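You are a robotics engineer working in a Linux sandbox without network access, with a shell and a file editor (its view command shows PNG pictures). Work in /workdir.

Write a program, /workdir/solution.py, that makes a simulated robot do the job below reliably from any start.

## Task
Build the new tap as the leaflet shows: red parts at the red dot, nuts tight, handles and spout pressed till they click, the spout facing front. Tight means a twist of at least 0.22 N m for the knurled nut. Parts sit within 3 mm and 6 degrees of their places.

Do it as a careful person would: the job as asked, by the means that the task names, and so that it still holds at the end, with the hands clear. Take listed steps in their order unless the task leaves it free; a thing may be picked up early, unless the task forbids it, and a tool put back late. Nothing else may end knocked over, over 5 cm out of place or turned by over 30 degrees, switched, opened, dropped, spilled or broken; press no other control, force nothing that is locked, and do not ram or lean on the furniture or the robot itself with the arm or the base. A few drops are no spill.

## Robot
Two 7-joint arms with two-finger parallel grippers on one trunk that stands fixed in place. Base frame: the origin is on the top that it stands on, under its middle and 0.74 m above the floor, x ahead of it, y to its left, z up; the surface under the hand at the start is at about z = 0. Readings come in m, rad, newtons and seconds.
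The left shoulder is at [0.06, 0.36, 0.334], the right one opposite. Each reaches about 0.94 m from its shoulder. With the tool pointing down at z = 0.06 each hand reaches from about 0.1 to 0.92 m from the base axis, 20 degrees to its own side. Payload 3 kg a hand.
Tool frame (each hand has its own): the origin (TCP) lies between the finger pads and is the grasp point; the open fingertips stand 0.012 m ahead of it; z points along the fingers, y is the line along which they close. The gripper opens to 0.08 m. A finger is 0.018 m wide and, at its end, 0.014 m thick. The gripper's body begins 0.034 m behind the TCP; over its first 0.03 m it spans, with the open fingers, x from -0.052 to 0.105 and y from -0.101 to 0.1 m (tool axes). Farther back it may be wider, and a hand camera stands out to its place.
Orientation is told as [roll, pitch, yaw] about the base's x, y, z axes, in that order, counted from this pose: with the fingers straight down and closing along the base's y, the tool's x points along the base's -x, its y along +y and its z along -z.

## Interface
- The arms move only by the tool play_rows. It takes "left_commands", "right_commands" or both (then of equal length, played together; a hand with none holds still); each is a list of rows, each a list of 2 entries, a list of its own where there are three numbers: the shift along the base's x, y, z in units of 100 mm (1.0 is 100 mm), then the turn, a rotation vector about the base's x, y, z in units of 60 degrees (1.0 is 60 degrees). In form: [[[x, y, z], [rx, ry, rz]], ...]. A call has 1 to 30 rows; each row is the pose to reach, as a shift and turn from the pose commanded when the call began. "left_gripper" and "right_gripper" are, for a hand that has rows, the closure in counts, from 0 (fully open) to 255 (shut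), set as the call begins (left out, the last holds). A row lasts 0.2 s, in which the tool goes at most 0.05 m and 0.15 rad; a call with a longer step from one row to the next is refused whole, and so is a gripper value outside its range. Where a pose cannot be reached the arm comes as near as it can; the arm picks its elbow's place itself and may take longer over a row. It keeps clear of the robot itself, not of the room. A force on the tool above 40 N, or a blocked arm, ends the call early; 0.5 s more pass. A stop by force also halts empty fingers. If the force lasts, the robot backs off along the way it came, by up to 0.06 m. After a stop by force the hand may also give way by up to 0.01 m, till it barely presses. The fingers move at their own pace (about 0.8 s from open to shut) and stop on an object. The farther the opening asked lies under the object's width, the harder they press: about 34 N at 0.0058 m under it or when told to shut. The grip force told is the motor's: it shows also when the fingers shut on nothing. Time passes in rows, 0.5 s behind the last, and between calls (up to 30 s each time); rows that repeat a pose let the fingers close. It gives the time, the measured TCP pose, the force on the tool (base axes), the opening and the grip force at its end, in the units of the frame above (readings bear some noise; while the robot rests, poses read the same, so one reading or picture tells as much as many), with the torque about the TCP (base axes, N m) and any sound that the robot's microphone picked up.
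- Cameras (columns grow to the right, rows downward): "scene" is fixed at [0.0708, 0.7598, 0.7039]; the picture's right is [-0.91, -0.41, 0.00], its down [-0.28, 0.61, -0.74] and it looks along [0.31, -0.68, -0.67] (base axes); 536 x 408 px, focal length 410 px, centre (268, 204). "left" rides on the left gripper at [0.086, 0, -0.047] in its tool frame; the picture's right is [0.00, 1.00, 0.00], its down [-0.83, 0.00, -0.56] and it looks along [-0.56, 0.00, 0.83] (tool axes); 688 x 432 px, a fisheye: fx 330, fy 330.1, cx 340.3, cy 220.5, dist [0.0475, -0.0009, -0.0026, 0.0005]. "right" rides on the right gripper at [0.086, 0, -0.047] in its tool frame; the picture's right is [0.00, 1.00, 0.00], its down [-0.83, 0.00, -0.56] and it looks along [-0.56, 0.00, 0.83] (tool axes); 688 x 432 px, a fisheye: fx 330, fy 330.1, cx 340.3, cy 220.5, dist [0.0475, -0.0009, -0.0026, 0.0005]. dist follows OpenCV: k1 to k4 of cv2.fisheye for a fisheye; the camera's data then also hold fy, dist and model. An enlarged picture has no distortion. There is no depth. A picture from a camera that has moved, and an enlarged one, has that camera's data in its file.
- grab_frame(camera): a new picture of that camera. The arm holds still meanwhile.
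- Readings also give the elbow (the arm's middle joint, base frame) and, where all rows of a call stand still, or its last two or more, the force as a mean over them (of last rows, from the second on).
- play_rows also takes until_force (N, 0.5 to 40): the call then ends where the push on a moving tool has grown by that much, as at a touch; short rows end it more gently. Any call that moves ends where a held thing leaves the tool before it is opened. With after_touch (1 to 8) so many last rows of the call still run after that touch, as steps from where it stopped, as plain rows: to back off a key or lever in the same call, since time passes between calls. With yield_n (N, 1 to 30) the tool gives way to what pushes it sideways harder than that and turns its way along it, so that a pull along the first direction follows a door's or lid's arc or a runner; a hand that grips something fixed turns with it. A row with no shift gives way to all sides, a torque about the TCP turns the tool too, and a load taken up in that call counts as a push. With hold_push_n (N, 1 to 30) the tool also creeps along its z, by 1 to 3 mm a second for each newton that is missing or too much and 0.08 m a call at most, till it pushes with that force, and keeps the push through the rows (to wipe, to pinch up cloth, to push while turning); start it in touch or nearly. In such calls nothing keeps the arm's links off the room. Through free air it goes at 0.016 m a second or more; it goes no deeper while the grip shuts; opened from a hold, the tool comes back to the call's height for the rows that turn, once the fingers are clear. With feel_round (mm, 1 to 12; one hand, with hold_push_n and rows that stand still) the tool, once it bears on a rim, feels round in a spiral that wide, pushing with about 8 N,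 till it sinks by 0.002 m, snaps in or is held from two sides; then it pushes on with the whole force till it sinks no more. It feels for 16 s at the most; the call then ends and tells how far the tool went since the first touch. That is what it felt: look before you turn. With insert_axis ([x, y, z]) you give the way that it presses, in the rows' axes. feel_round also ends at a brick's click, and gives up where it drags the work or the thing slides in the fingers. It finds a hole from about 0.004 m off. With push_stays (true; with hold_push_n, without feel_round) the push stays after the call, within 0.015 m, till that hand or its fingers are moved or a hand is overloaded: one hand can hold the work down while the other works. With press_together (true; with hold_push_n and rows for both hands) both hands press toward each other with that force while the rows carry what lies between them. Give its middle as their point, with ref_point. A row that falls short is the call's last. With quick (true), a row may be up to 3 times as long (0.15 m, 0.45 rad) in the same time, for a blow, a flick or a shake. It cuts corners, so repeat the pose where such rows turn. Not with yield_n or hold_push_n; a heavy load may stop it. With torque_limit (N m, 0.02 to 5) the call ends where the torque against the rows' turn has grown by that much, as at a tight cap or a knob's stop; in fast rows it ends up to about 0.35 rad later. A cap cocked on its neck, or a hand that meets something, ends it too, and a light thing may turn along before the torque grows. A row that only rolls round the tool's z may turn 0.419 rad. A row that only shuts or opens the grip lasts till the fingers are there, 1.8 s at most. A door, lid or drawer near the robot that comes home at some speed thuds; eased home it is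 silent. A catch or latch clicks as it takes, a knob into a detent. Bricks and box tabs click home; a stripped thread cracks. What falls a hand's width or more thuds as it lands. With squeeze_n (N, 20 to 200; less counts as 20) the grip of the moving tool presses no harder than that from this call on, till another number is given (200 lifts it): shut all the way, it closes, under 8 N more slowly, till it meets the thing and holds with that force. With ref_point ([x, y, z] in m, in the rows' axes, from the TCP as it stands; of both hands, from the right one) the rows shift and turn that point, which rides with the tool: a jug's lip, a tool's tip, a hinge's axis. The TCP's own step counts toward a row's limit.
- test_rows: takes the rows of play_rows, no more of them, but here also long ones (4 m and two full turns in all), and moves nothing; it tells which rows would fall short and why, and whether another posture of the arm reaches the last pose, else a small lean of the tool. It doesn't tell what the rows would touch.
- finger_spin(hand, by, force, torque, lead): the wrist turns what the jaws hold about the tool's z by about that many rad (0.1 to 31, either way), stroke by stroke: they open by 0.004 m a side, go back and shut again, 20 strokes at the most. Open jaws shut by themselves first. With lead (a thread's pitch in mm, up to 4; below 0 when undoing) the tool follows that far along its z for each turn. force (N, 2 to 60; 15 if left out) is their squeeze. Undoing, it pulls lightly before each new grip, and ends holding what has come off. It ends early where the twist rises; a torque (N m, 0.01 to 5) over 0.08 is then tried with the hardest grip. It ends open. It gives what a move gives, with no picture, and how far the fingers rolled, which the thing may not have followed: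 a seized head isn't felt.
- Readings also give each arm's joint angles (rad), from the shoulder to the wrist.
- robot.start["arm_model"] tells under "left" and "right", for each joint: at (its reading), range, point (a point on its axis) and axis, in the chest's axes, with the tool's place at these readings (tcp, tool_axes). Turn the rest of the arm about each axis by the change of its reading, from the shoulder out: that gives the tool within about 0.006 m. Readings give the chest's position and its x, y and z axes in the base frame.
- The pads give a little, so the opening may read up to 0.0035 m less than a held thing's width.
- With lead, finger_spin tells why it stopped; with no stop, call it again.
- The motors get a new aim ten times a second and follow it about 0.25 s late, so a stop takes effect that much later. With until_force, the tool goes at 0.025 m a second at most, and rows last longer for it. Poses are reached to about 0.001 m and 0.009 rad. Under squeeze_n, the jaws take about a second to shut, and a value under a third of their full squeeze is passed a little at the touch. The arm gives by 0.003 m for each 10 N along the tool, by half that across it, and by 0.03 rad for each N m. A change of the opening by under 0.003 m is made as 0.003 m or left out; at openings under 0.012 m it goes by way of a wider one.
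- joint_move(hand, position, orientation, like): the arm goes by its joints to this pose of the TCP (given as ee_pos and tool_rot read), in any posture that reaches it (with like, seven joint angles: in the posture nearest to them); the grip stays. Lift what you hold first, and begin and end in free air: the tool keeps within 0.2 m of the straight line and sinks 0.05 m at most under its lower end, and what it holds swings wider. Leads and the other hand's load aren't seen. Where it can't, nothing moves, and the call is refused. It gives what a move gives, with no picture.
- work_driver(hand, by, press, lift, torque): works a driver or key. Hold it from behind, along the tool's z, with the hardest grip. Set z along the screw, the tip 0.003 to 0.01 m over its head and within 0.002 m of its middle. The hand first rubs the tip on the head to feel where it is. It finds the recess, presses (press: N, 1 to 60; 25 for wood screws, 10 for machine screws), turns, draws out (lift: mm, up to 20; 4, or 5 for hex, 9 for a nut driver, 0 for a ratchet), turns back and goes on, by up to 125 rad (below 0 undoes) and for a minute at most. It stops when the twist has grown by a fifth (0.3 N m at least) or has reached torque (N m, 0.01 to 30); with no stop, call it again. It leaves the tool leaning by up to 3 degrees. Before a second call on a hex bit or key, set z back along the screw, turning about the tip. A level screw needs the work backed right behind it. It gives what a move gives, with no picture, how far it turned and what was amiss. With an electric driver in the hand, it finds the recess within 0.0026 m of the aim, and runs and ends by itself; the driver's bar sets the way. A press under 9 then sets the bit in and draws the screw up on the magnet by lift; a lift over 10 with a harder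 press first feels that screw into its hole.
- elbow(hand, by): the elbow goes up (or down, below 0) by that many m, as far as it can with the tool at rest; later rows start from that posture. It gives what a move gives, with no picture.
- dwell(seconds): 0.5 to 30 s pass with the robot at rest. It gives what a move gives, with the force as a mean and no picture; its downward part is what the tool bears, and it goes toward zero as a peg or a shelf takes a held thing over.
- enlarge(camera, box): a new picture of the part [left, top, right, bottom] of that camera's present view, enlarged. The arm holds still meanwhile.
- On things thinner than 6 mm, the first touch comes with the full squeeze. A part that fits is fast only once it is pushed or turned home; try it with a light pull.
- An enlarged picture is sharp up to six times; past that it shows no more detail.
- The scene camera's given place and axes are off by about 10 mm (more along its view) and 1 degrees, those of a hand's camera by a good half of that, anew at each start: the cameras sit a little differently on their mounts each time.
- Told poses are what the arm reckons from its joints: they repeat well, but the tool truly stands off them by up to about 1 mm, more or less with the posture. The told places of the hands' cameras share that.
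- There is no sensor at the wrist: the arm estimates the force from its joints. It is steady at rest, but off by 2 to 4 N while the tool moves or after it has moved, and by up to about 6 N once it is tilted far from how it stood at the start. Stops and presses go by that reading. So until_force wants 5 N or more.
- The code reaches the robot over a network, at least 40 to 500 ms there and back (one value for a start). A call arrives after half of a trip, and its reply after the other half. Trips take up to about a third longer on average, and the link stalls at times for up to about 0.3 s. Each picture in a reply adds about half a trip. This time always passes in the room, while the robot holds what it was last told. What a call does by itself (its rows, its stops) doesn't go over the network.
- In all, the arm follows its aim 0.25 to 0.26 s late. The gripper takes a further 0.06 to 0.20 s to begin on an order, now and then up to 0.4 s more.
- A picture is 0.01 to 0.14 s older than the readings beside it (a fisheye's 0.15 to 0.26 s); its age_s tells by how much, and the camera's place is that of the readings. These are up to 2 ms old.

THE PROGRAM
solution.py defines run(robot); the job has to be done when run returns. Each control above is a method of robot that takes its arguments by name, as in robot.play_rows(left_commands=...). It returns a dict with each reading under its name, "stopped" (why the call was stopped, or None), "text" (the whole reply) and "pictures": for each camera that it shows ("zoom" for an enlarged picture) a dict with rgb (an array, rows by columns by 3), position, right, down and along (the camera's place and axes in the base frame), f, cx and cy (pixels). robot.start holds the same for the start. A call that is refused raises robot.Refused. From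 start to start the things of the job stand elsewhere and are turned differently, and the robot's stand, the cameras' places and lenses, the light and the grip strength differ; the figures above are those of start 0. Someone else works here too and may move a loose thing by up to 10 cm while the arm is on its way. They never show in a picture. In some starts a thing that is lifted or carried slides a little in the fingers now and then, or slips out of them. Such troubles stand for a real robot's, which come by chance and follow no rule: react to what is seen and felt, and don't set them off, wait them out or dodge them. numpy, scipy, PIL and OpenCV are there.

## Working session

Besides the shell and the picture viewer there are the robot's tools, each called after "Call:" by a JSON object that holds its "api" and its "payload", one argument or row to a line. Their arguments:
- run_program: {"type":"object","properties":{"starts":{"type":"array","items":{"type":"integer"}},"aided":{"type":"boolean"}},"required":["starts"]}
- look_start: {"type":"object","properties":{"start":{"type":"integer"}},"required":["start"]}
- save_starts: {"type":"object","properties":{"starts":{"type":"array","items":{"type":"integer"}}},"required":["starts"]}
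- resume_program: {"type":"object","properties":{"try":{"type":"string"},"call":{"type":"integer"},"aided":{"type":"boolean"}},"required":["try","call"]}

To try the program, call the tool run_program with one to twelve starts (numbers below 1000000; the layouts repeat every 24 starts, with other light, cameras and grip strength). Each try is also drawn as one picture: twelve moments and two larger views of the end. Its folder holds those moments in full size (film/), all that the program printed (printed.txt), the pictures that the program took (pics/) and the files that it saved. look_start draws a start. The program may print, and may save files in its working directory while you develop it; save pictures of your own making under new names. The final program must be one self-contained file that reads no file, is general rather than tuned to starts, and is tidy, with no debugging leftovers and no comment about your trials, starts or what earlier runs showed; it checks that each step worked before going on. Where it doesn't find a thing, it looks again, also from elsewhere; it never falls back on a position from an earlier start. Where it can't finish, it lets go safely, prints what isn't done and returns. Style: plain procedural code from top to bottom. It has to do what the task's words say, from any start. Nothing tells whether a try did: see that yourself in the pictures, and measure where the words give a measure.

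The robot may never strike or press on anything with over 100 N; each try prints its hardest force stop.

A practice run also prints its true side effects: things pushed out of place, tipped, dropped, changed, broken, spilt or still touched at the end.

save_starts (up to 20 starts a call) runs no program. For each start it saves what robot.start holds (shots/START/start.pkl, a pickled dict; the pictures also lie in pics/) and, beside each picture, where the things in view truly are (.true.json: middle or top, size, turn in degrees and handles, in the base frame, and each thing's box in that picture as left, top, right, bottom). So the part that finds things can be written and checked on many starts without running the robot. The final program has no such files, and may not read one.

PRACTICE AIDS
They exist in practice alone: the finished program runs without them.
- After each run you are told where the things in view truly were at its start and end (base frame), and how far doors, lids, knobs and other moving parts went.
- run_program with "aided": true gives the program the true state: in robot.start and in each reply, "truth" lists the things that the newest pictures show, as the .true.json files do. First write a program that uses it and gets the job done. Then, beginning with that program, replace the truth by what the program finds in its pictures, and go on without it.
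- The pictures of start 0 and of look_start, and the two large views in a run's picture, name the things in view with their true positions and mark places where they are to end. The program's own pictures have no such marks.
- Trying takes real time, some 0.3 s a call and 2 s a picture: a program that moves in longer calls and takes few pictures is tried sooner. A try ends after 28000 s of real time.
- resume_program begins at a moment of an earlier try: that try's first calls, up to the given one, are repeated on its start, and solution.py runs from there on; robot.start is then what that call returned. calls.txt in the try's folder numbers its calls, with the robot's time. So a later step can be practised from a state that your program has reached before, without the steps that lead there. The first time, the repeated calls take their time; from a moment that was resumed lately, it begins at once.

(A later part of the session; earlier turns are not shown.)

View /workdir/runs/002_start1/pics/000_scene.png

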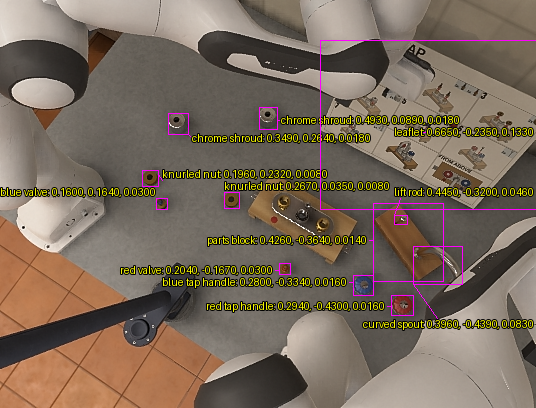

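```bash
cd /workdir; mkdir -p work; cat > work/sheet.py <<'E'
import pickle, numpy as np, cv2, json
for g in range(4):
    ims=[]
    for s in range(g*6,g*6+6):
        d=pickle.load(open(f'shots/{s}/start.pkl','rb'))
        im=d['pictures']['scene']['rgb'][:,:,::-1].copy()
        print(s, im.shape, d['pictures']['scene']['position'], d['pictures']['scene']['f'], d['left_ee_pos'], d['right_ee_pos'], d['pictures']['left']['rgb'].shape, d['pictures']['left']['f'], d['pictures']['left'].get('dist'), d['chest position'])
        im=cv2.resize(im,(536,408))
        cv2.putText(im,str(s),(5,25),0,1,(0,255,255),2)
        ims.append(im)
    cv2.imwrite(f'work/sheet{g}.png',np.vstack([np.hstack(ims[:3]),np.hstack(ims[3:])]))
E
python3 work/sheet.py
python3 - <<'E'
import json
for s in range(24):
    T={}
    for c in ['scene','left','right']:
        for t in json.load(open(f'/workdir/shots/{s}/pics/000_{c}.true.json'))['things']:
            T[(t['name'],tuple(t['centre']))]=t
    print('---',s)
    for k in sorted(T):
        t=T[k]; print('  ',t['name'],t['centre'],t['size'],t['yaw'],t['tilt'], {a:b for a,b in t.items() if a not in ('name','centre','size','yaw','tilt','box','foot_top_z')})
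E
```

```text
0 (408, 536, 3) [0.0708 0.7598 0.7039] 410.1 [0.4795, 0.3729, 0.3308] [0.5023, -0.1079, 0.3531] (432, 688, 3) 330.0 [ 0.0475 -0.0009 -0.0026  0.0005] [0.0002, -0.0001, 0.3341]
1 (408, 536, 3) [ 0.0798 -0.2193  1.0805] 458.8 [0.5508, -0.1003, 0.3148] [0.3657, -0.5507, 0.3163] (432, 688, 3) 330.0 [ 0.0475 -0.0009 -0.0026  0.0005] [-0.0001, 0.0, 0.3339]
2 (408, 536, 3) [-0.0389 -0.0978  1.0292] 352.2 [0.5179, 0.2317, 0.354] [0.5767, -0.2367, 0.3824] (432, 688, 3) 330.0 [ 0.0475 -0.0009 -0.0026  0.0005] [-0.0001, -0.0001, 0.3339]
3 (408, 536, 3) [-0.0502 -0.0887  1.0491] 409.8 [0.641, 0.1213, 0.2984] [0.5592, -0.3881, 0.328] (432, 688, 3) 330.0 [ 0.0475 -0.0009 -0.0026  0.0005] [-0.0, -0.0, 0.334]
4 (408, 536, 3) [ 0.1032 -0.0788  1.1039] 449.6 [0.5524, 0.1182, 0.35] [0.5435, -0.3561, 0.3684] (432, 688, 3) 330.0 [ 0.0475 -0.0009 -0.0026  0.0005] [-0.0001, 0.0001, 0.334]
5 (408, 536, 3) [-0.4419 -0.2818  1.1737] 560.5 [0.488, 0.4114, 0.3332] [0.4847, 0.0242, 0.3503] (432, 688, 3) 330.0 [ 0.0475 -0.0009 -0.0026  0.0005] [0.0, -0.0002, 0.334]
6 (408, 536, 3) [-0.1044  0.2812  0.8731] 403.1 [0.5214, -0.0274, 0.317] [0.315, -0.4878, 0.2926] (432, 688, 3) 330.0 [ 0.0475 -0.0009 -0.0026  0.0005] [-0.0, 0.0001, 0.334]
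7 (408, 536, 3) [0.1073 0.7479 0.661 ] 419.4 [0.6193, 0.2329, 0.3069] [0.602, -0.2491, 0.3231] (432, 688, 3) 330.0 [ 0.0475 -0.0009 -0.0026  0.0005] [-0.0001, -0.0001, 0.334]
8 (408, 536, 3) [-0.4308  1.5592  0.4605] 560.5 [0.5897, 0.353, 0.279] [0.6484, -0.2223, 0.3096] (432, 688, 3) 330.0 [ 0.0475 -0.0009 -0.0026  0.0005] [0.0001, 0.0001, 0.3338]
9 (408, 536, 3) [-0.0941 -0.1072  1.3849] 560.5 [0.5701, 0.0458, 0.3491] [0.4923, -0.4079, 0.3205] (432, 688, 3) 330.0 [ 0.0475 -0.0009 -0.0026  0.0005] [0.0001, -0.0, 0.334]
10 (408, 536, 3) [-0.0915 -0.0086  0.8789] 222.6 [0.6084, -0.0717, 0.3107] [0.3494, -0.4337, 0.335] (432, 688, 3) 330.0 [ 0.0475 -0.0009 -0.0026  0.0005] [-0.0, -0.0, 0.3342]
11 (408, 536, 3) [-0.0874  0.0019  0.882 ] 204.4 [0.5697, 0.3182, 0.3054] [0.6331, -0.2901, 0.3782] (432, 688, 3) 330.0 [ 0.0475 -0.0009 -0.0026  0.0005] [-0.0, 0.0001, 0.3339]
12 (408, 536, 3) [0.0156 0.1241 1.0177] 387.4 [0.5482, 0.1132, 0.3154] [0.4974, -0.3342, 0.3013] (432, 688, 3) 330.0 [ 0.0475 -0.0009 -0.0026  0.0005] [0.0, -0.0001, 0.334]
13 (408, 536, 3) [-0.0039  0.0277  1.009 ] 382.3 [0.5806, -0.0041, 0.3562] [0.4858, -0.3789, 0.3708] (432, 688, 3) 330.0 [ 0.0475 -0.0009 -0.0026  0.0005] [-0.0, -0.0001, 0.3339]
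14 (408, 536, 3) [0.0688 0.0889 1.0663] 379.4 [0.5637, 0.1107, 0.3711] [0.5201, -0.3285, 0.2889] (432, 688, 3) 330.0 [ 0.0475 -0.0009 -0.0026  0.0005] [0.0001, -0.0, 0.3341]
15 (408, 536, 3) [0.0661 0.0258 1.0568] 409.1 [0.5979, 0.2113, 0.3079] [0.5582, -0.2609, 0.3744] (432, 688, 3) 330.0 [ 0.0475 -0.0009 -0.0026  0.0005] [-0.0, -0.0, 0.3341]
16 (408, 536, 3) [ 0.0634 -0.0859  1.0641] 417.7 [0.4603, 0.3176, 0.3062] [0.5247, -0.0701, 0.3077] (432, 688, 3) 330.0 [ 0.0475 -0.0009 -0.0026  0.0005] [0.0001, 0.0001, 0.334]
17 (408, 536, 3) [ 0.0563 -0.1132  1.0262] 547.7 [0.5171, -0.0318, 0.3594] [0.3863, -0.5003, 0.3536] (432, 688, 3) 330.0 [ 0.0475 -0.0009 -0.0026  0.0005] [0.0, 0.0, 0.334]
18 (408, 536, 3) [-0.1723 -0.3345  0.8754] 441.8 [0.5358, 0.3302, 0.3119] [0.5369, -0.2008, 0.2848] (432, 688, 3) 330.0 [ 0.0475 -0.0009 -0.0026  0.0005] [0.0002, -0.0, 0.3341]
19 (408, 536, 3) [-0.1152 -0.3212  0.8948] 380.5 [0.4853, 0.3352, 0.3367] [0.6322, -0.0144, 0.2913] (432, 688, 3) 330.0 [ 0.0475 -0.0009 -0.0026  0.0005] [-0.0001, -0.0002, 0.334]
20 (408, 536, 3) [-1.9140e-01  5.0000e-04  1.3642e+00] 560.5 [0.5885, 0.2364, 0.2911] [0.61, -0.3163, 0.2946] (432, 688, 3) 330.0 [ 0.0475 -0.0009 -0.0026  0.0005] [-0.0, -0.0, 0.334]
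21 (408, 536, 3) [0.1328 0.8142 0.7555] 460.0 [0.5427, 0.2927, 0.2746] [0.5938, -0.2787, 0.289] (432, 688, 3) 330.0 [ 0.0475 -0.0009 -0.0026  0.0005] [-0.0002, -0.0, 0.3339]
22 (408, 536, 3) [0.1248 0.8242 0.6326] 401.4 [0.6284, 0.2876, 0.3178] [0.6493, -0.1366, 0.3353] (432, 688, 3) 330.0 [ 0.0475 -0.0009 -0.0026  0.0005] [-0.0, -0.0, 0.334]
23 (408, 536, 3) [-0.0162 -0.0996  1.0617] 482.3 [0.516, 0.1675, 0.2997] [0.5978, -0.3048, 0.3397] (432, 688, 3) 330.0 [ 0.0475 -0.0009 -0.0026  0.0005] [-0.0001, -0.0, 0.3342]
--- 0
   blue tap handle [0.156, -0.009, 0.016] [0.043, 0.043, 0.031] -76.0 0 {}
   blue valve [0.237, 0.192, 0.03] [0.025, 0.025, 0.06] -108.0 0 {}
   chrome shroud [0.209, 0.422, 0.018] [0.045, 0.045, 0.036] -114.0 0 {}
   chrome shroud [0.395, 0.25, 0.018] [0.045, 0.045, 0.036] -153.0 0 {}
   curved spout [0.336, -0.178, 0.083] [0.028, 0.11, 0.159] -20.0 4 {}
   knurled nut [0.37, 0.353, 0.008] [0.036, 0.036, 0.015] -95.0 0 {}
   knurled nut [0.381, 0.422, 0.008] [0.036, 0.036, 0.015] 7.0 0 {}
   leaflet [0.598, 0.098, 0.133] [0.42, 0.193, 0.265] -88.0 0 {}
   lift rod [0.382, -0.057, 0.046] [0.014, 0.014, 0.08] -110.0 3 {}
   parts block [0.364, -0.102, 0.014] [0.17, 0.07, 0.028] -110.0 0 {}
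   red tap handle [0.252, -0.16, 0.016] [0.043, 0.043, 0.031] -104.0 0 {}
   red valve [0.208, 0.14, 0.03] [0.025, 0.025, 0.06] 165.0 0 {}
--- 1
   blue tap handle [0.28, -0.334, 0.016] [0.043, 0.043, 0.031] 118.0 0 {}
   blue valve [0.16, 0.164, 0.03] [0.025, 0.025, 0.06] -172.0 0 {}
   chrome shroud [0.349, 0.264, 0.018] [0.045, 0.045, 0.036] -109.0 0 {}
   chrome shroud [0.493, 0.089, 0.018] [0.045, 0.045, 0.036] 95.0 0 {}
   curved spout [0.396, -0.439, 0.083] [0.028, 0.11, 0.159] -21.0 4 {}
   knurled nut [0.196, 0.232, 0.008] [0.036, 0.036, 0.015] 42.0 0 {}
   knurled nut [0.267, 0.035, 0.008] [0.036, 0.036, 0.015] -89.0 0 {}
   leaflet [0.665, -0.235, 0.133] [0.42, 0.193, 0.265] -84.0 0 {}
   lift rod [0.445, -0.32, 0.046] [0.014, 0.014, 0.08] -111.0 3 {}
   parts block [0.426, -0.364, 0.014] [0.17, 0.07, 0.028] -111.0 0 {}
   red tap handle [0.294, -0.43, 0.016] [0.043, 0.043, 0.031] -77.0 0 {}
   red valve [0.204, -0.167, 0.03] [0.025, 0.025, 0.06] 123.0 0 {}
--- 2
   blue tap handle [0.366, -0.061, 0.016] [0.043, 0.043, 0.031] -119.0 0 {}
   blue valve [0.527, 0.278, 0.03] [0.025, 0.025, 0.06] -95.0 0 {}
   chrome shroud [0.175, 0.128, 0.018] [0.045, 0.045, 0.036] 120.0 0 {}
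   chrome shroud [0.188, -0.084, 0.018] [0.045, 0.045, 0.036] 68.0 0 {}
   curved spout [0.318, -0.288, 0.083] [0.028, 0.11, 0.159] -35.0 4 {}
   knurled nut [0.189, 0.28, 0.008] [0.036, 0.036, 0.015] -129.0 0 {}
   knurled nut [0.358, 0.125, 0.008] [0.036, 0.036, 0.015] 0.0 0 {}
   leaflet [0.585, 0.001, 0.133] [0.42, 0.193, 0.265] -91.0 0 {}
   lift rod [0.394, -0.184, 0.046] [0.014, 0.014, 0.08] -126.0 3 {}
   parts block [0.364, -0.222, 0.014] [0.17, 0.07, 0.028] -125.0 0 {}
   red tap handle [0.149, -0.247, 0.016] [0.043, 0.043, 0.031] -69.0 0 {}
   red valve [0.33, 0.381, 0.03] [0.025, 0.025, 0.06] -83.0 0 {}
--- 3
   blue tap handle [0.181, -0.151, 0.016] [0.043, 0.043, 0.031] 148.0 0 {}
   blue valve [0.159, 0.149, 0.03] [0.025, 0.025, 0.06] 154.0 0 {}
   chrome shroud [0.162, -0.01, 0.018] [0.045, 0.045, 0.036] -4.0 0 {}
   chrome shroud [0.274, 0.328, 0.018] [0.045, 0.045, 0.036] 62.0 0 {}
   curved spout [0.363, -0.31, 0.083] [0.028, 0.11, 0.159] -24.0 4 {}
   knurled nut [0.358, 0.165, 0.008] [0.036, 0.036, 0.015] -121.0 0 {}
   knurled nut [0.37, 0.34, 0.008] [0.036, 0.036, 0.015] -79.0 0 {}
   leaflet [0.617, -0.006, 0.133] [0.42, 0.193, 0.265] -87.0 0 {}
   lift rod [0.417, -0.192, 0.046] [0.014, 0.014, 0.08] -114.0 3 {}
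   parts block [0.396, -0.236, 0.014] [0.17, 0.07, 0.028] -114.0 0 {}
   red tap handle [0.248, -0.345, 0.016] [0.043, 0.043, 0.031] -55.0 0 {}
   red valve [0.437, 0.126, 0.03] [0.025, 0.025, 0.06] -113.0 0 {}
--- 4
   blue tap handle [0.189, -0.089, 0.016] [0.043, 0.043, 0.031] -41.0 0 {}
   blue valve [0.162, 0.177, 0.03] [0.025, 0.025, 0.06] -159.0 0 {}
   chrome shroud [0.229, 0.316, 0.018] [0.045, 0.045, 0.036] -62.0 0 {}
   chrome shroud [0.457, 0.107, 0.018] [0.045, 0.045, 0.036] -54.0 0 {}
   curved spout [0.501, -0.316, 0.083] [0.028, 0.11, 0.159] 34.0 4 {}
   knurled nut [0.367, 0.247, 0.008] [0.036, 0.036, 0.015] -124.0 0 {}
   knurled nut [0.379, 0.049, 0.008] [0.036, 0.036, 0.015] -92.0 0 {}
   leaflet [0.634, -0.023, 0.133] [0.42, 0.193, 0.265] -86.0 0 {}
   lift rod [0.43, -0.208, 0.046] [0.014, 0.014, 0.08] -56.0 3 {}
   parts block [0.456, -0.249, 0.014] [0.17, 0.07, 0.028] -56.0 0 {}
   red tap handle [0.177, -0.222, 0.016] [0.043, 0.043, 0.031] -91.0 0 {}
   red valve [0.356, 0.13, 0.03] [0.025, 0.025, 0.06] -107.0 0 {}
--- 5
   blue tap handle [0.149, 0.013, 0.016] [0.043, 0.043, 0.031] -72.0 0 {}
   blue valve [0.245, 0.256, 0.03] [0.025, 0.025, 0.06] 141.0 0 {}
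   chrome shroud [0.154, 0.125, 0.018] [0.045, 0.045, 0.036] 51.0 0 {}
   chrome shroud [0.373, 0.439, 0.018] [0.045, 0.045, 0.036] 146.0 0 {}
   curved spout [0.398, -0.18, 0.083] [0.028, 0.11, 0.159] -7.0 4 {}
   knurled nut [0.221, 0.345, 0.008] [0.036, 0.036, 0.015] -130.0 0 {}
   knurled nut [0.259, 0.534, 0.008] [0.036, 0.036, 0.015] 113.0 0 {}
   leaflet [0.602, 0.054, 0.133] [0.42, 0.193, 0.265] -99.0 0 {}
   lift rod [0.414, -0.052, 0.046] [0.014, 0.014, 0.08] -97.0 3 {}
   parts block [0.407, -0.1, 0.014] [0.17, 0.07, 0.028] -97.0 0 {}
   red tap handle [0.091, -0.121, 0.016] [0.043, 0.043, 0.031] -120.0 0 {}
   red valve [0.45, 0.428, 0.03] [0.025, 0.025, 0.06] -85.0 0 {}
--- 6
   blue tap handle [0.239, -0.436, 0.016] [0.043, 0.043, 0.031] -126.0 0 {}
   blue valve [0.145, 0.072, 0.03] [0.025, 0.025, 0.06] 78.0 0 {}
   chrome shroud [0.218, 0.123, 0.018] [0.045, 0.045, 0.036] 74.0 0 {}
   chrome shroud [0.326, 0.164, 0.018] [0.045, 0.045, 0.036] -43.0 0 {}
   curved spout [0.415, -0.532, 0.083] [0.028, 0.11, 0.159] -3.0 4 {}
   knurled nut [0.347, -0.007, 0.008] [0.036, 0.036, 0.015] -116.0 0 {}
   knurled nut [0.441, 0.051, 0.008] [0.036, 0.036, 0.015] 131.0 0 {}
   leaflet [0.575, -0.301, 0.133] [0.42, 0.193, 0.265] -89.0 0 {}
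   lift rod [0.423, -0.403, 0.046] [0.014, 0.014, 0.08] -93.0 3 {}
   parts block [0.419, -0.452, 0.014] [0.17, 0.07, 0.028] -93.0 0 {}
   red tap handle [0.24, -0.53, 0.016] [0.043, 0.043, 0.031] -61.0 0 {}
   red valve [0.351, -0.071, 0.03] [0.025, 0.025, 0.06] 146.0 0 {}
--- 7
   blue tap handle [0.216, 0.003, 0.016] [0.043, 0.043, 0.031] 48.0 0 {}
   blue valve [0.18, 0.086, 0.03] [0.025, 0.025, 0.06] 92.0 0 {}
   chrome shroud [0.434, -0.07, 0.018] [0.045, 0.045, 0.036] -60.0 0 {}
   curved spout [0.365, -0.316, 0.083] [0.028, 0.11, 0.159] -14.0 4 {}
   knurled nut [0.294, 0.386, 0.008] [0.036, 0.036, 0.015] -116.0 0 {}
   knurled nut [0.334, 0.233, 0.008] [0.036, 0.036, 0.015] 39.0 0 {}
   leaflet [0.628, 0.061, 0.133] [0.42, 0.193, 0.265] -98.0 0 {}
   lift rod [0.397, -0.191, 0.046] [0.014, 0.014, 0.08] -104.0 3 {}
   parts block [0.384, -0.238, 0.014] [0.17, 0.07, 0.028] -104.0 0 {}
   red tap handle [0.212, -0.226, 0.016] [0.043, 0.043, 0.031] -131.0 0 {}
   red valve [0.405, 0.234, 0.03] [0.025, 0.025, 0.06] -79.0 0 {}
--- 8
   blue valve [0.257, 0.321, 0.03] [0.025, 0.025, 0.06] 121.0 0 {}
   chrome shroud [0.373, 0.283, 0.018] [0.045, 0.045, 0.036] -14.0 0 {}
   chrome shroud [0.435, 0.133, 0.018] [0.045, 0.045, 0.036] -84.0 0 {}
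   curved spout [0.421, -0.197, 0.083] [0.028, 0.11, 0.159] -6.0 4 {}
   knurled nut [0.271, 0.24, 0.008] [0.036, 0.036, 0.015] -110.0 0 {}
   knurled nut [0.388, 0.216, 0.008] [0.036, 0.036, 0.015] 99.0 0 {}
   leaflet [0.612, 0.038, 0.133] [0.42, 0.193, 0.265] -92.0 0 {}
   lift rod [0.436, -0.068, 0.046] [0.014, 0.014, 0.08] -96.0 3 {}
   parts block [0.43, -0.116, 0.014] [0.17, 0.07, 0.028] -96.0 0 {}
   red tap handle [0.185, -0.235, 0.016] [0.043, 0.043, 0.031] -95.0 0 {}
   red valve [0.465, 0.397, 0.03] [0.025, 0.025, 0.06] 143.0 0 {}
--- 9
   blue tap handle [0.188, -0.206, 0.016] [0.043, 0.043, 0.031] -109.0 0 {}
   blue valve [0.399, 0.018, 0.03] [0.025, 0.025, 0.06] -150.0 0 {}
   chrome shroud [0.092, 0.125, 0.018] [0.045, 0.045, 0.036] -54.0 0 {}
   chrome shroud [0.377, 0.38, 0.018] [0.045, 0.045, 0.036] 110.0 0 {}
   curved spout [0.423, -0.285, 0.083] [0.028, 0.11, 0.159] -6.0 4 {}
   knurled nut [0.286, 0.303, 0.008] [0.036, 0.036, 0.015] -117.0 0 {}
   knurled nut [0.412, 0.09, 0.008] [0.036, 0.036, 0.015] -96.0 0 {}
   leaflet [0.594, 0.019, 0.133] [0.42, 0.193, 0.265] -86.0 0 {}
   lift rod [0.439, -0.157, 0.046] [0.014, 0.014, 0.08] -96.0 3 {}
   parts block [0.432, -0.205, 0.014] [0.17, 0.07, 0.028] -96.0 0 {}
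   red tap handle [0.268, -0.292, 0.016] [0.043, 0.043, 0.031] 42.0 0 {}
   red valve [0.399, 0.174, 0.03] [0.025, 0.025, 0.06] -1.0 0 {}
--- 10
   blue tap handle [0.153, -0.171, 0.016] [0.043, 0.043, 0.031] -61.0 0 {}
   blue valve [0.149, -0.071, 0.03] [0.025, 0.025, 0.06] 93.0 0 {}
   chrome shroud [0.124, 0.185, 0.018] [0.045, 0.045, 0.036] -1.0 0 {}
   chrome shroud [0.543, 0.235, 0.018] [0.045, 0.045, 0.036] 168.0 0 {}
   curved spout [0.347, -0.395, 0.083] [0.028, 0.11, 0.159] 4.0 4 {}
   knurled nut [0.173, 0.038, 0.008] [0.036, 0.036, 0.015] 39.0 0 {}
   knurled nut [0.283, 0.155, 0.008] [0.036, 0.036, 0.015] -20.0 0 {}
   leaflet [0.492, -0.072, 0.133] [0.42, 0.193, 0.265] -87.0 0 {}
   lift rod [0.341, -0.266, 0.046] [0.014, 0.014, 0.08] -87.0 3 {}
   parts block [0.342, -0.315, 0.014] [0.17, 0.07, 0.028] -86.0 0 {}
   red tap handle [0.197, -0.272, 0.016] [0.043, 0.043, 0.031] -77.0 0 {}
   red valve [0.239, 0.217, 0.03] [0.025, 0.025, 0.06] -87.0 0 {}
--- 11
   blue tap handle [0.165, -0.073, 0.016] [0.043, 0.043, 0.031] -15.0 0 {}
   blue valve [0.404, 0.105, 0.03] [0.025, 0.025, 0.06] -35.0 0 {}
   chrome shroud [0.175, 0.02, 0.018] [0.045, 0.045, 0.036] -82.0 0 {}
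   chrome shroud [0.41, 0.318, 0.018] [0.045, 0.045, 0.036] 11.0 0 {}
   curved spout [0.389, -0.274, 0.083] [0.028, 0.11, 0.159] 5.0 4 {}
   knurled nut [0.317, 0.343, 0.008] [0.036, 0.036, 0.015] 105.0 0 {}
   knurled nut [0.318, 0.214, 0.008] [0.036, 0.036, 0.015] -64.0 0 {}
   leaflet [0.583, 0.08, 0.133] [0.42, 0.193, 0.265] -83.0 0 {}
   lift rod [0.378, -0.145, 0.046] [0.014, 0.014, 0.08] -85.0 3 {}
   red tap handle [0.257, -0.241, 0.016] [0.043, 0.043, 0.031] -105.0 0 {}
   red valve [0.452, 0.432, 0.03] [0.025, 0.025, 0.06] 75.0 0 {}
--- 12
   blue tap handle [0.285, -0.177, 0.016] [0.043, 0.043, 0.031] 107.0 0 {}
   blue valve [0.378, 0.097, 0.03] [0.025, 0.025, 0.06] -97.0 0 {}
   chrome shroud [0.147, -0.035, 0.018] [0.045, 0.045, 0.036] 8.0 0 {}
   chrome shroud [0.459, 0.28, 0.018] [0.045, 0.045, 0.036] -118.0 0 {}
   curved spout [0.42, -0.255, 0.083] [0.028, 0.11, 0.159] 0.0 4 {}
   knurled nut [0.257, 0.323, 0.008] [0.036, 0.036, 0.015] 17.0 0 {}
   knurled nut [0.269, 0.226, 0.008] [0.036, 0.036, 0.015] 23.0 0 {}
   leaflet [0.599, -0.005, 0.133] [0.42, 0.193, 0.265] -92.0 0 {}
   lift rod [0.422, -0.126, 0.046] [0.014, 0.014, 0.08] -90.0 3 {}
   parts block [0.42, -0.174, 0.014] [0.17, 0.07, 0.028] -90.0 0 {}
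   red tap handle [0.221, -0.332, 0.016] [0.043, 0.043, 0.031] -118.0 0 {}
   red valve [0.208, 0.25, 0.03] [0.025, 0.025, 0.06] -60.0 0 {}
--- 13
   blue tap handle [0.17, -0.221, 0.016] [0.043, 0.043, 0.031] -28.0 0 {}
   blue valve [0.224, 0.093, 0.03] [0.025, 0.025, 0.06] 91.0 0 {}
   chrome shroud [0.153, 0.261, 0.018] [0.045, 0.045, 0.036] -117.0 0 {}
   chrome shroud [0.402, 0.034, 0.018] [0.045, 0.045, 0.036] -56.0 0 {}
   curved spout [0.455, -0.368, 0.083] [0.028, 0.11, 0.159] 16.0 4 {}
   knurled nut [0.427, 0.259, 0.008] [0.036, 0.036, 0.015] -63.0 0 {}
   knurled nut [0.449, 0.158, 0.008] [0.036, 0.036, 0.015] -69.0 0 {}
   leaflet [0.634, -0.06, 0.133] [0.42, 0.193, 0.265] -89.0 0 {}
   lift rod [0.421, -0.243, 0.046] [0.014, 0.014, 0.08] -74.0 3 {}
   parts block [0.433, -0.29, 0.014] [0.17, 0.07, 0.028] -74.0 0 {}
   red tap handle [0.304, -0.335, 0.016] [0.043, 0.043, 0.031] 84.0 0 {}
   red valve [0.223, 0.199, 0.03] [0.025, 0.025, 0.06] 21.0 0 {}
--- 14
   blue tap handle [0.113, -0.16, 0.016] [0.043, 0.043, 0.031] -180.0 0 {}
   blue valve [0.127, 0.126, 0.03] [0.025, 0.025, 0.06] 78.0 0 {}
   chrome shroud [0.359, 0.347, 0.018] [0.045, 0.045, 0.036] 66.0 0 {}
   chrome shroud [0.413, -0.022, 0.018] [0.045, 0.045, 0.036] -95.0 0 {}
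   curved spout [0.37, -0.303, 0.083] [0.028, 0.11, 0.159] -16.0 4 {}
   knurled nut [0.179, 0.141, 0.008] [0.036, 0.036, 0.015] -172.0 0 {}
   knurled nut [0.421, 0.153, 0.008] [0.036, 0.036, 0.015] -70.0 0 {}
   leaflet [0.598, 0.041, 0.133] [0.42, 0.193, 0.265] -87.0 0 {}
   lift rod [0.407, -0.179, 0.046] [0.014, 0.014, 0.08] -106.0 3 {}
   parts block [0.392, -0.225, 0.014] [0.17, 0.07, 0.028] -106.0 0 {}
   red tap handle [0.173, -0.274, 0.016] [0.043, 0.043, 0.031] -86.0 0 {}
   red valve [0.189, 0.283, 0.03] [0.025, 0.025, 0.06] -105.0 0 {}
--- 15
   blue tap handle [0.228, -0.034, 0.016] [0.043, 0.043, 0.031] -93.0 0 {}
   blue valve [0.146, 0.239, 0.03] [0.025, 0.025, 0.06] 139.0 0 {}
   chrome shroud [0.241, 0.27, 0.018] [0.045, 0.045, 0.036] -6.0 0 {}
   chrome shroud [0.407, 0.136, 0.018] [0.045, 0.045, 0.036] 155.0 0 {}
   curved spout [0.401, -0.277, 0.083] [0.028, 0.11, 0.159] -10.0 4 {}
   knurled nut [0.34, 0.329, 0.008] [0.036, 0.036, 0.015] -157.0 0 {}
   knurled nut [0.413, 0.231, 0.008] [0.036, 0.036, 0.015] -119.0 0 {}
   leaflet [0.637, 0.029, 0.133] [0.42, 0.193, 0.265] -90.0 0 {}
   lift rod [0.425, -0.15, 0.046] [0.014, 0.014, 0.08] -100.0 3 {}
   parts block [0.415, -0.198, 0.014] [0.17, 0.07, 0.028] -100.0 0 {}
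   red tap handle [0.141, -0.215, 0.016] [0.043, 0.043, 0.031] 89.0 0 {}
   red valve [0.147, 0.107, 0.03] [0.025, 0.025, 0.06] 169.0 0 {}
--- 16
   blue tap handle [0.135, -0.022, 0.016] [0.043, 0.043, 0.031] -7.0 0 {}
   blue valve [0.412, 0.308, 0.03] [0.025, 0.025, 0.06] -73.0 0 {}
   chrome shroud [0.179, 0.43, 0.018] [0.045, 0.045, 0.036] 66.0 0 {}
   chrome shroud [0.558, 0.371, 0.018] [0.045, 0.045, 0.036] -105.0 0 {}
   curved spout [0.387, -0.182, 0.083] [0.028, 0.11, 0.159] -21.0 4 {}
   knurled nut [0.239, 0.167, 0.008] [0.036, 0.036, 0.015] -52.0 0 {}
   knurled nut [0.322, 0.332, 0.008] [0.036, 0.036, 0.015] -105.0 0 {}
   leaflet [0.615, 0.052, 0.133] [0.42, 0.193, 0.265] -94.0 0 {}
   lift rod [0.434, -0.061, 0.046] [0.014, 0.014, 0.08] -111.0 3 {}
   parts block [0.416, -0.106, 0.014] [0.17, 0.07, 0.028] -111.0 0 {}
   red tap handle [0.174, -0.159, 0.016] [0.043, 0.043, 0.031] 77.0 0 {}
   red valve [0.106, 0.218, 0.03] [0.025, 0.025, 0.06] -38.0 0 {}
--- 17
   blue tap handle [0.395, -0.268, 0.016] [0.043, 0.043, 0.031] -115.0 0 {}
   blue valve [0.414, -0.016, 0.03] [0.025, 0.025, 0.06] 176.0 0 {}
   chrome shroud [0.115, -0.163, 0.018] [0.045, 0.045, 0.036] -72.0 0 {}
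   chrome shroud [0.458, 0.078, 0.018] [0.045, 0.045, 0.036] 76.0 0 {}
   curved spout [0.48, -0.506, 0.083] [0.028, 0.11, 0.159] 14.0 4 {}
   knurled nut [0.208, -0.013, 0.008] [0.036, 0.036, 0.015] -123.0 0 {}
   knurled nut [0.397, 0.039, 0.008] [0.036, 0.036, 0.015] -80.0 0 {}
   leaflet [0.646, -0.294, 0.133] [0.42, 0.193, 0.265] -90.0 0 {}
   lift rod [0.45, -0.381, 0.046] [0.014, 0.014, 0.08] -76.0 3 {}
   parts block [0.46, -0.428, 0.014] [0.17, 0.07, 0.028] -76.0 0 {}
   red tap handle [0.226, -0.561, 0.016] [0.043, 0.043, 0.031] -76.0 0 {}
   red valve [0.372, -0.089, 0.03] [0.025, 0.025, 0.06] 66.0 0 {}
--- 18
   blue tap handle [0.233, -0.041, 0.016] [0.043, 0.043, 0.031] -63.0 0 {}
   blue valve [0.138, 0.117, 0.03] [0.025, 0.025, 0.06] -31.0 0 {}
   chrome shroud [0.411, 0.16, 0.018] [0.045, 0.045, 0.036] 103.0 0 {}
   chrome shroud [0.427, 0.377, 0.018] [0.045, 0.045, 0.036] -53.0 0 {}
   curved spout [0.393, -0.211, 0.083] [0.028, 0.11, 0.159] -27.0 4 {}
   knurled nut [0.318, 0.567, 0.008] [0.036, 0.036, 0.015] 74.0 0 {}
   knurled nut [0.344, 0.369, 0.008] [0.036, 0.036, 0.015] -105.0 0 {}
   leaflet [0.603, 0.177, 0.133] [0.42, 0.193, 0.265] -86.0 0 {}
   lift rod [0.453, -0.096, 0.046] [0.014, 0.014, 0.08] -117.0 3 {}
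   parts block [0.43, -0.139, 0.014] [0.17, 0.07, 0.028] -117.0 0 {}
   red tap handle [0.18, -0.128, 0.016] [0.043, 0.043, 0.031] -64.0 0 {}
   red valve [0.207, 0.131, 0.03] [0.025, 0.025, 0.06] 47.0 0 {}
--- 19
   blue tap handle [0.247, -0.173, 0.016] [0.043, 0.043, 0.031] 1.0 0 {}
   blue valve [0.319, 0.493, 0.03] [0.025, 0.025, 0.06] 80.0 0 {}
   chrome shroud [0.109, 0.014, 0.018] [0.045, 0.045, 0.036] -32.0 0 {}
   chrome shroud [0.18, 0.432, 0.018] [0.045, 0.045, 0.036] -125.0 0 {}
   curved spout [0.34, -0.114, 0.083] [0.028, 0.11, 0.159] -27.0 4 {}
   knurled nut [0.268, 0.299, 0.008] [0.036, 0.036, 0.015] 137.0 0 {}
   knurled nut [0.357, 0.355, 0.008] [0.036, 0.036, 0.015] 89.0 0 {}
   leaflet [0.593, 0.093, 0.133] [0.42, 0.193, 0.265] -90.0 0 {}
   lift rod [0.401, 0.0, 0.046] [0.014, 0.014, 0.08] -118.0 3 {}
   parts block [0.378, -0.042, 0.014] [0.17, 0.07, 0.028] -117.0 0 {}
   red tap handle [0.143, -0.158, 0.016] [0.043, 0.043, 0.031] -68.0 0 {}
   red valve [0.397, 0.273, 0.03] [0.025, 0.025, 0.06] -129.0 0 {}
--- 20
   blue tap handle [0.158, -0.155, 0.016] [0.043, 0.043, 0.031] 175.0 0 {}
   blue valve [0.359, 0.354, 0.03] [0.025, 0.025, 0.06] -156.0 0 {}
   chrome shroud [0.037, 0.221, 0.018] [0.045, 0.045, 0.036] -78.0 0 {}
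   chrome shroud [0.453, 0.308, 0.018] [0.045, 0.045, 0.036] -41.0 0 {}
   curved spout [0.352, -0.314, 0.083] [0.028, 0.11, 0.159] -9.0 4 {}
   knurled nut [0.287, 0.353, 0.008] [0.036, 0.036, 0.015] 112.0 0 {}
   knurled nut [0.288, 0.196, 0.008] [0.036, 0.036, 0.015] -83.0 0 {}
   leaflet [0.561, 0.011, 0.133] [0.42, 0.193, 0.265] -97.0 0 {}
   lift rod [0.373, -0.187, 0.046] [0.014, 0.014, 0.08] -99.0 3 {}
   parts block [0.364, -0.235, 0.014] [0.17, 0.07, 0.028] -99.0 0 {}
   red tap handle [0.204, -0.267, 0.016] [0.043, 0.043, 0.031] -105.0 0 {}
   red valve [0.226, 0.295, 0.03] [0.025, 0.025, 0.06] 129.0 0 {}
--- 21
   blue tap handle [0.138, -0.099, 0.016] [0.043, 0.043, 0.031] -68.0 0 {}
   blue valve [0.263, -0.014, 0.03] [0.025, 0.025, 0.06] 45.0 0 {}
   chrome shroud [0.38, 0.177, 0.018] [0.045, 0.045, 0.036] -173.0 0 {}
   chrome shroud [0.403, 0.381, 0.018] [0.045, 0.045, 0.036] 74.0 0 {}
   curved spout [0.308, -0.272, 0.083] [0.028, 0.11, 0.159] -25.0 4 {}
   knurled nut [0.378, 0.269, 0.008] [0.036, 0.036, 0.015] 98.0 0 {}
   knurled nut [0.505, 0.483, 0.008] [0.036, 0.036, 0.015] -48.0 0 {}
   leaflet [0.613, 0.115, 0.133] [0.42, 0.193, 0.265] -92.0 0 {}
   lift rod [0.364, -0.155, 0.046] [0.014, 0.014, 0.08] -115.0 3 {}
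   parts block [0.342, -0.199, 0.014] [0.17, 0.07, 0.028] -115.0 0 {}
   red tap handle [0.212, -0.159, 0.016] [0.043, 0.043, 0.031] -122.0 0 {}
   red valve [0.253, 0.378, 0.03] [0.025, 0.025, 0.06] -162.0 0 {}
--- 22
   blue tap handle [0.208, -0.004, 0.016] [0.043, 0.043, 0.031] 38.0 0 {}
   chrome shroud [0.206, 0.078, 0.018] [0.045, 0.045, 0.036] 167.0 0 {}
   chrome shroud [0.318, 0.358, 0.018] [0.045, 0.045, 0.036] -9.0 0 {}
   curved spout [0.447, -0.225, 0.083] [0.028, 0.11, 0.159] 10.0 4 {}
   knurled nut [0.231, 0.202, 0.008] [0.036, 0.036, 0.015] 27.0 0 {}
   knurled nut [0.375, 0.301, 0.008] [0.036, 0.036, 0.015] -12.0 0 {}
   leaflet [0.649, 0.108, 0.133] [0.42, 0.193, 0.265] -93.0 0 {}
   lift rod [0.426, -0.098, 0.046] [0.014, 0.014, 0.08] -80.0 3 {}
   parts block [0.433, -0.146, 0.014] [0.17, 0.07, 0.028] -80.0 0 {}
   red tap handle [0.15, -0.074, 0.016] [0.043, 0.043, 0.031] -69.0 0 {}
   red valve [0.478, 0.177, 0.03] [0.025, 0.025, 0.06] -102.0 0 {}
--- 23
   blue tap handle [0.339, -0.229, 0.016] [0.043, 0.043, 0.031] -55.0 0 {}
   blue valve [0.392, 0.064, 0.03] [0.025, 0.025, 0.06] -47.0 0 {}
   chrome shroud [0.073, 0.152, 0.018] [0.045, 0.045, 0.036] -128.0 0 {}
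   chrome shroud [0.402, 0.207, 0.018] [0.045, 0.045, 0.036] 154.0 0 {}
   curved spout [0.464, -0.348, 0.083] [0.028, 0.11, 0.159] 1.0 4 {}
   knurled nut [0.246, 0.128, 0.008] [0.036, 0.036, 0.015] -69.0 0 {}
   knurled nut [0.337, 0.313, 0.008] [0.036, 0.036, 0.015] -65.0 0 {}
   leaflet [0.63, 0.002, 0.133] [0.42, 0.193, 0.265] -90.0 0 {}
   lift rod [0.463, -0.219, 0.046] [0.014, 0.014, 0.08] -89.0 3 {}
   parts block [0.463, -0.267, 0.014] [0.17, 0.07, 0.028] -89.0 0 {}
   red tap handle [0.286, -0.336, 0.016] [0.043, 0.043, 0.031] 76.0 0 {}
   red valve [0.272, 0.394, 0.03] [0.025, 0.025, 0.06] -142.0 0 {}
```

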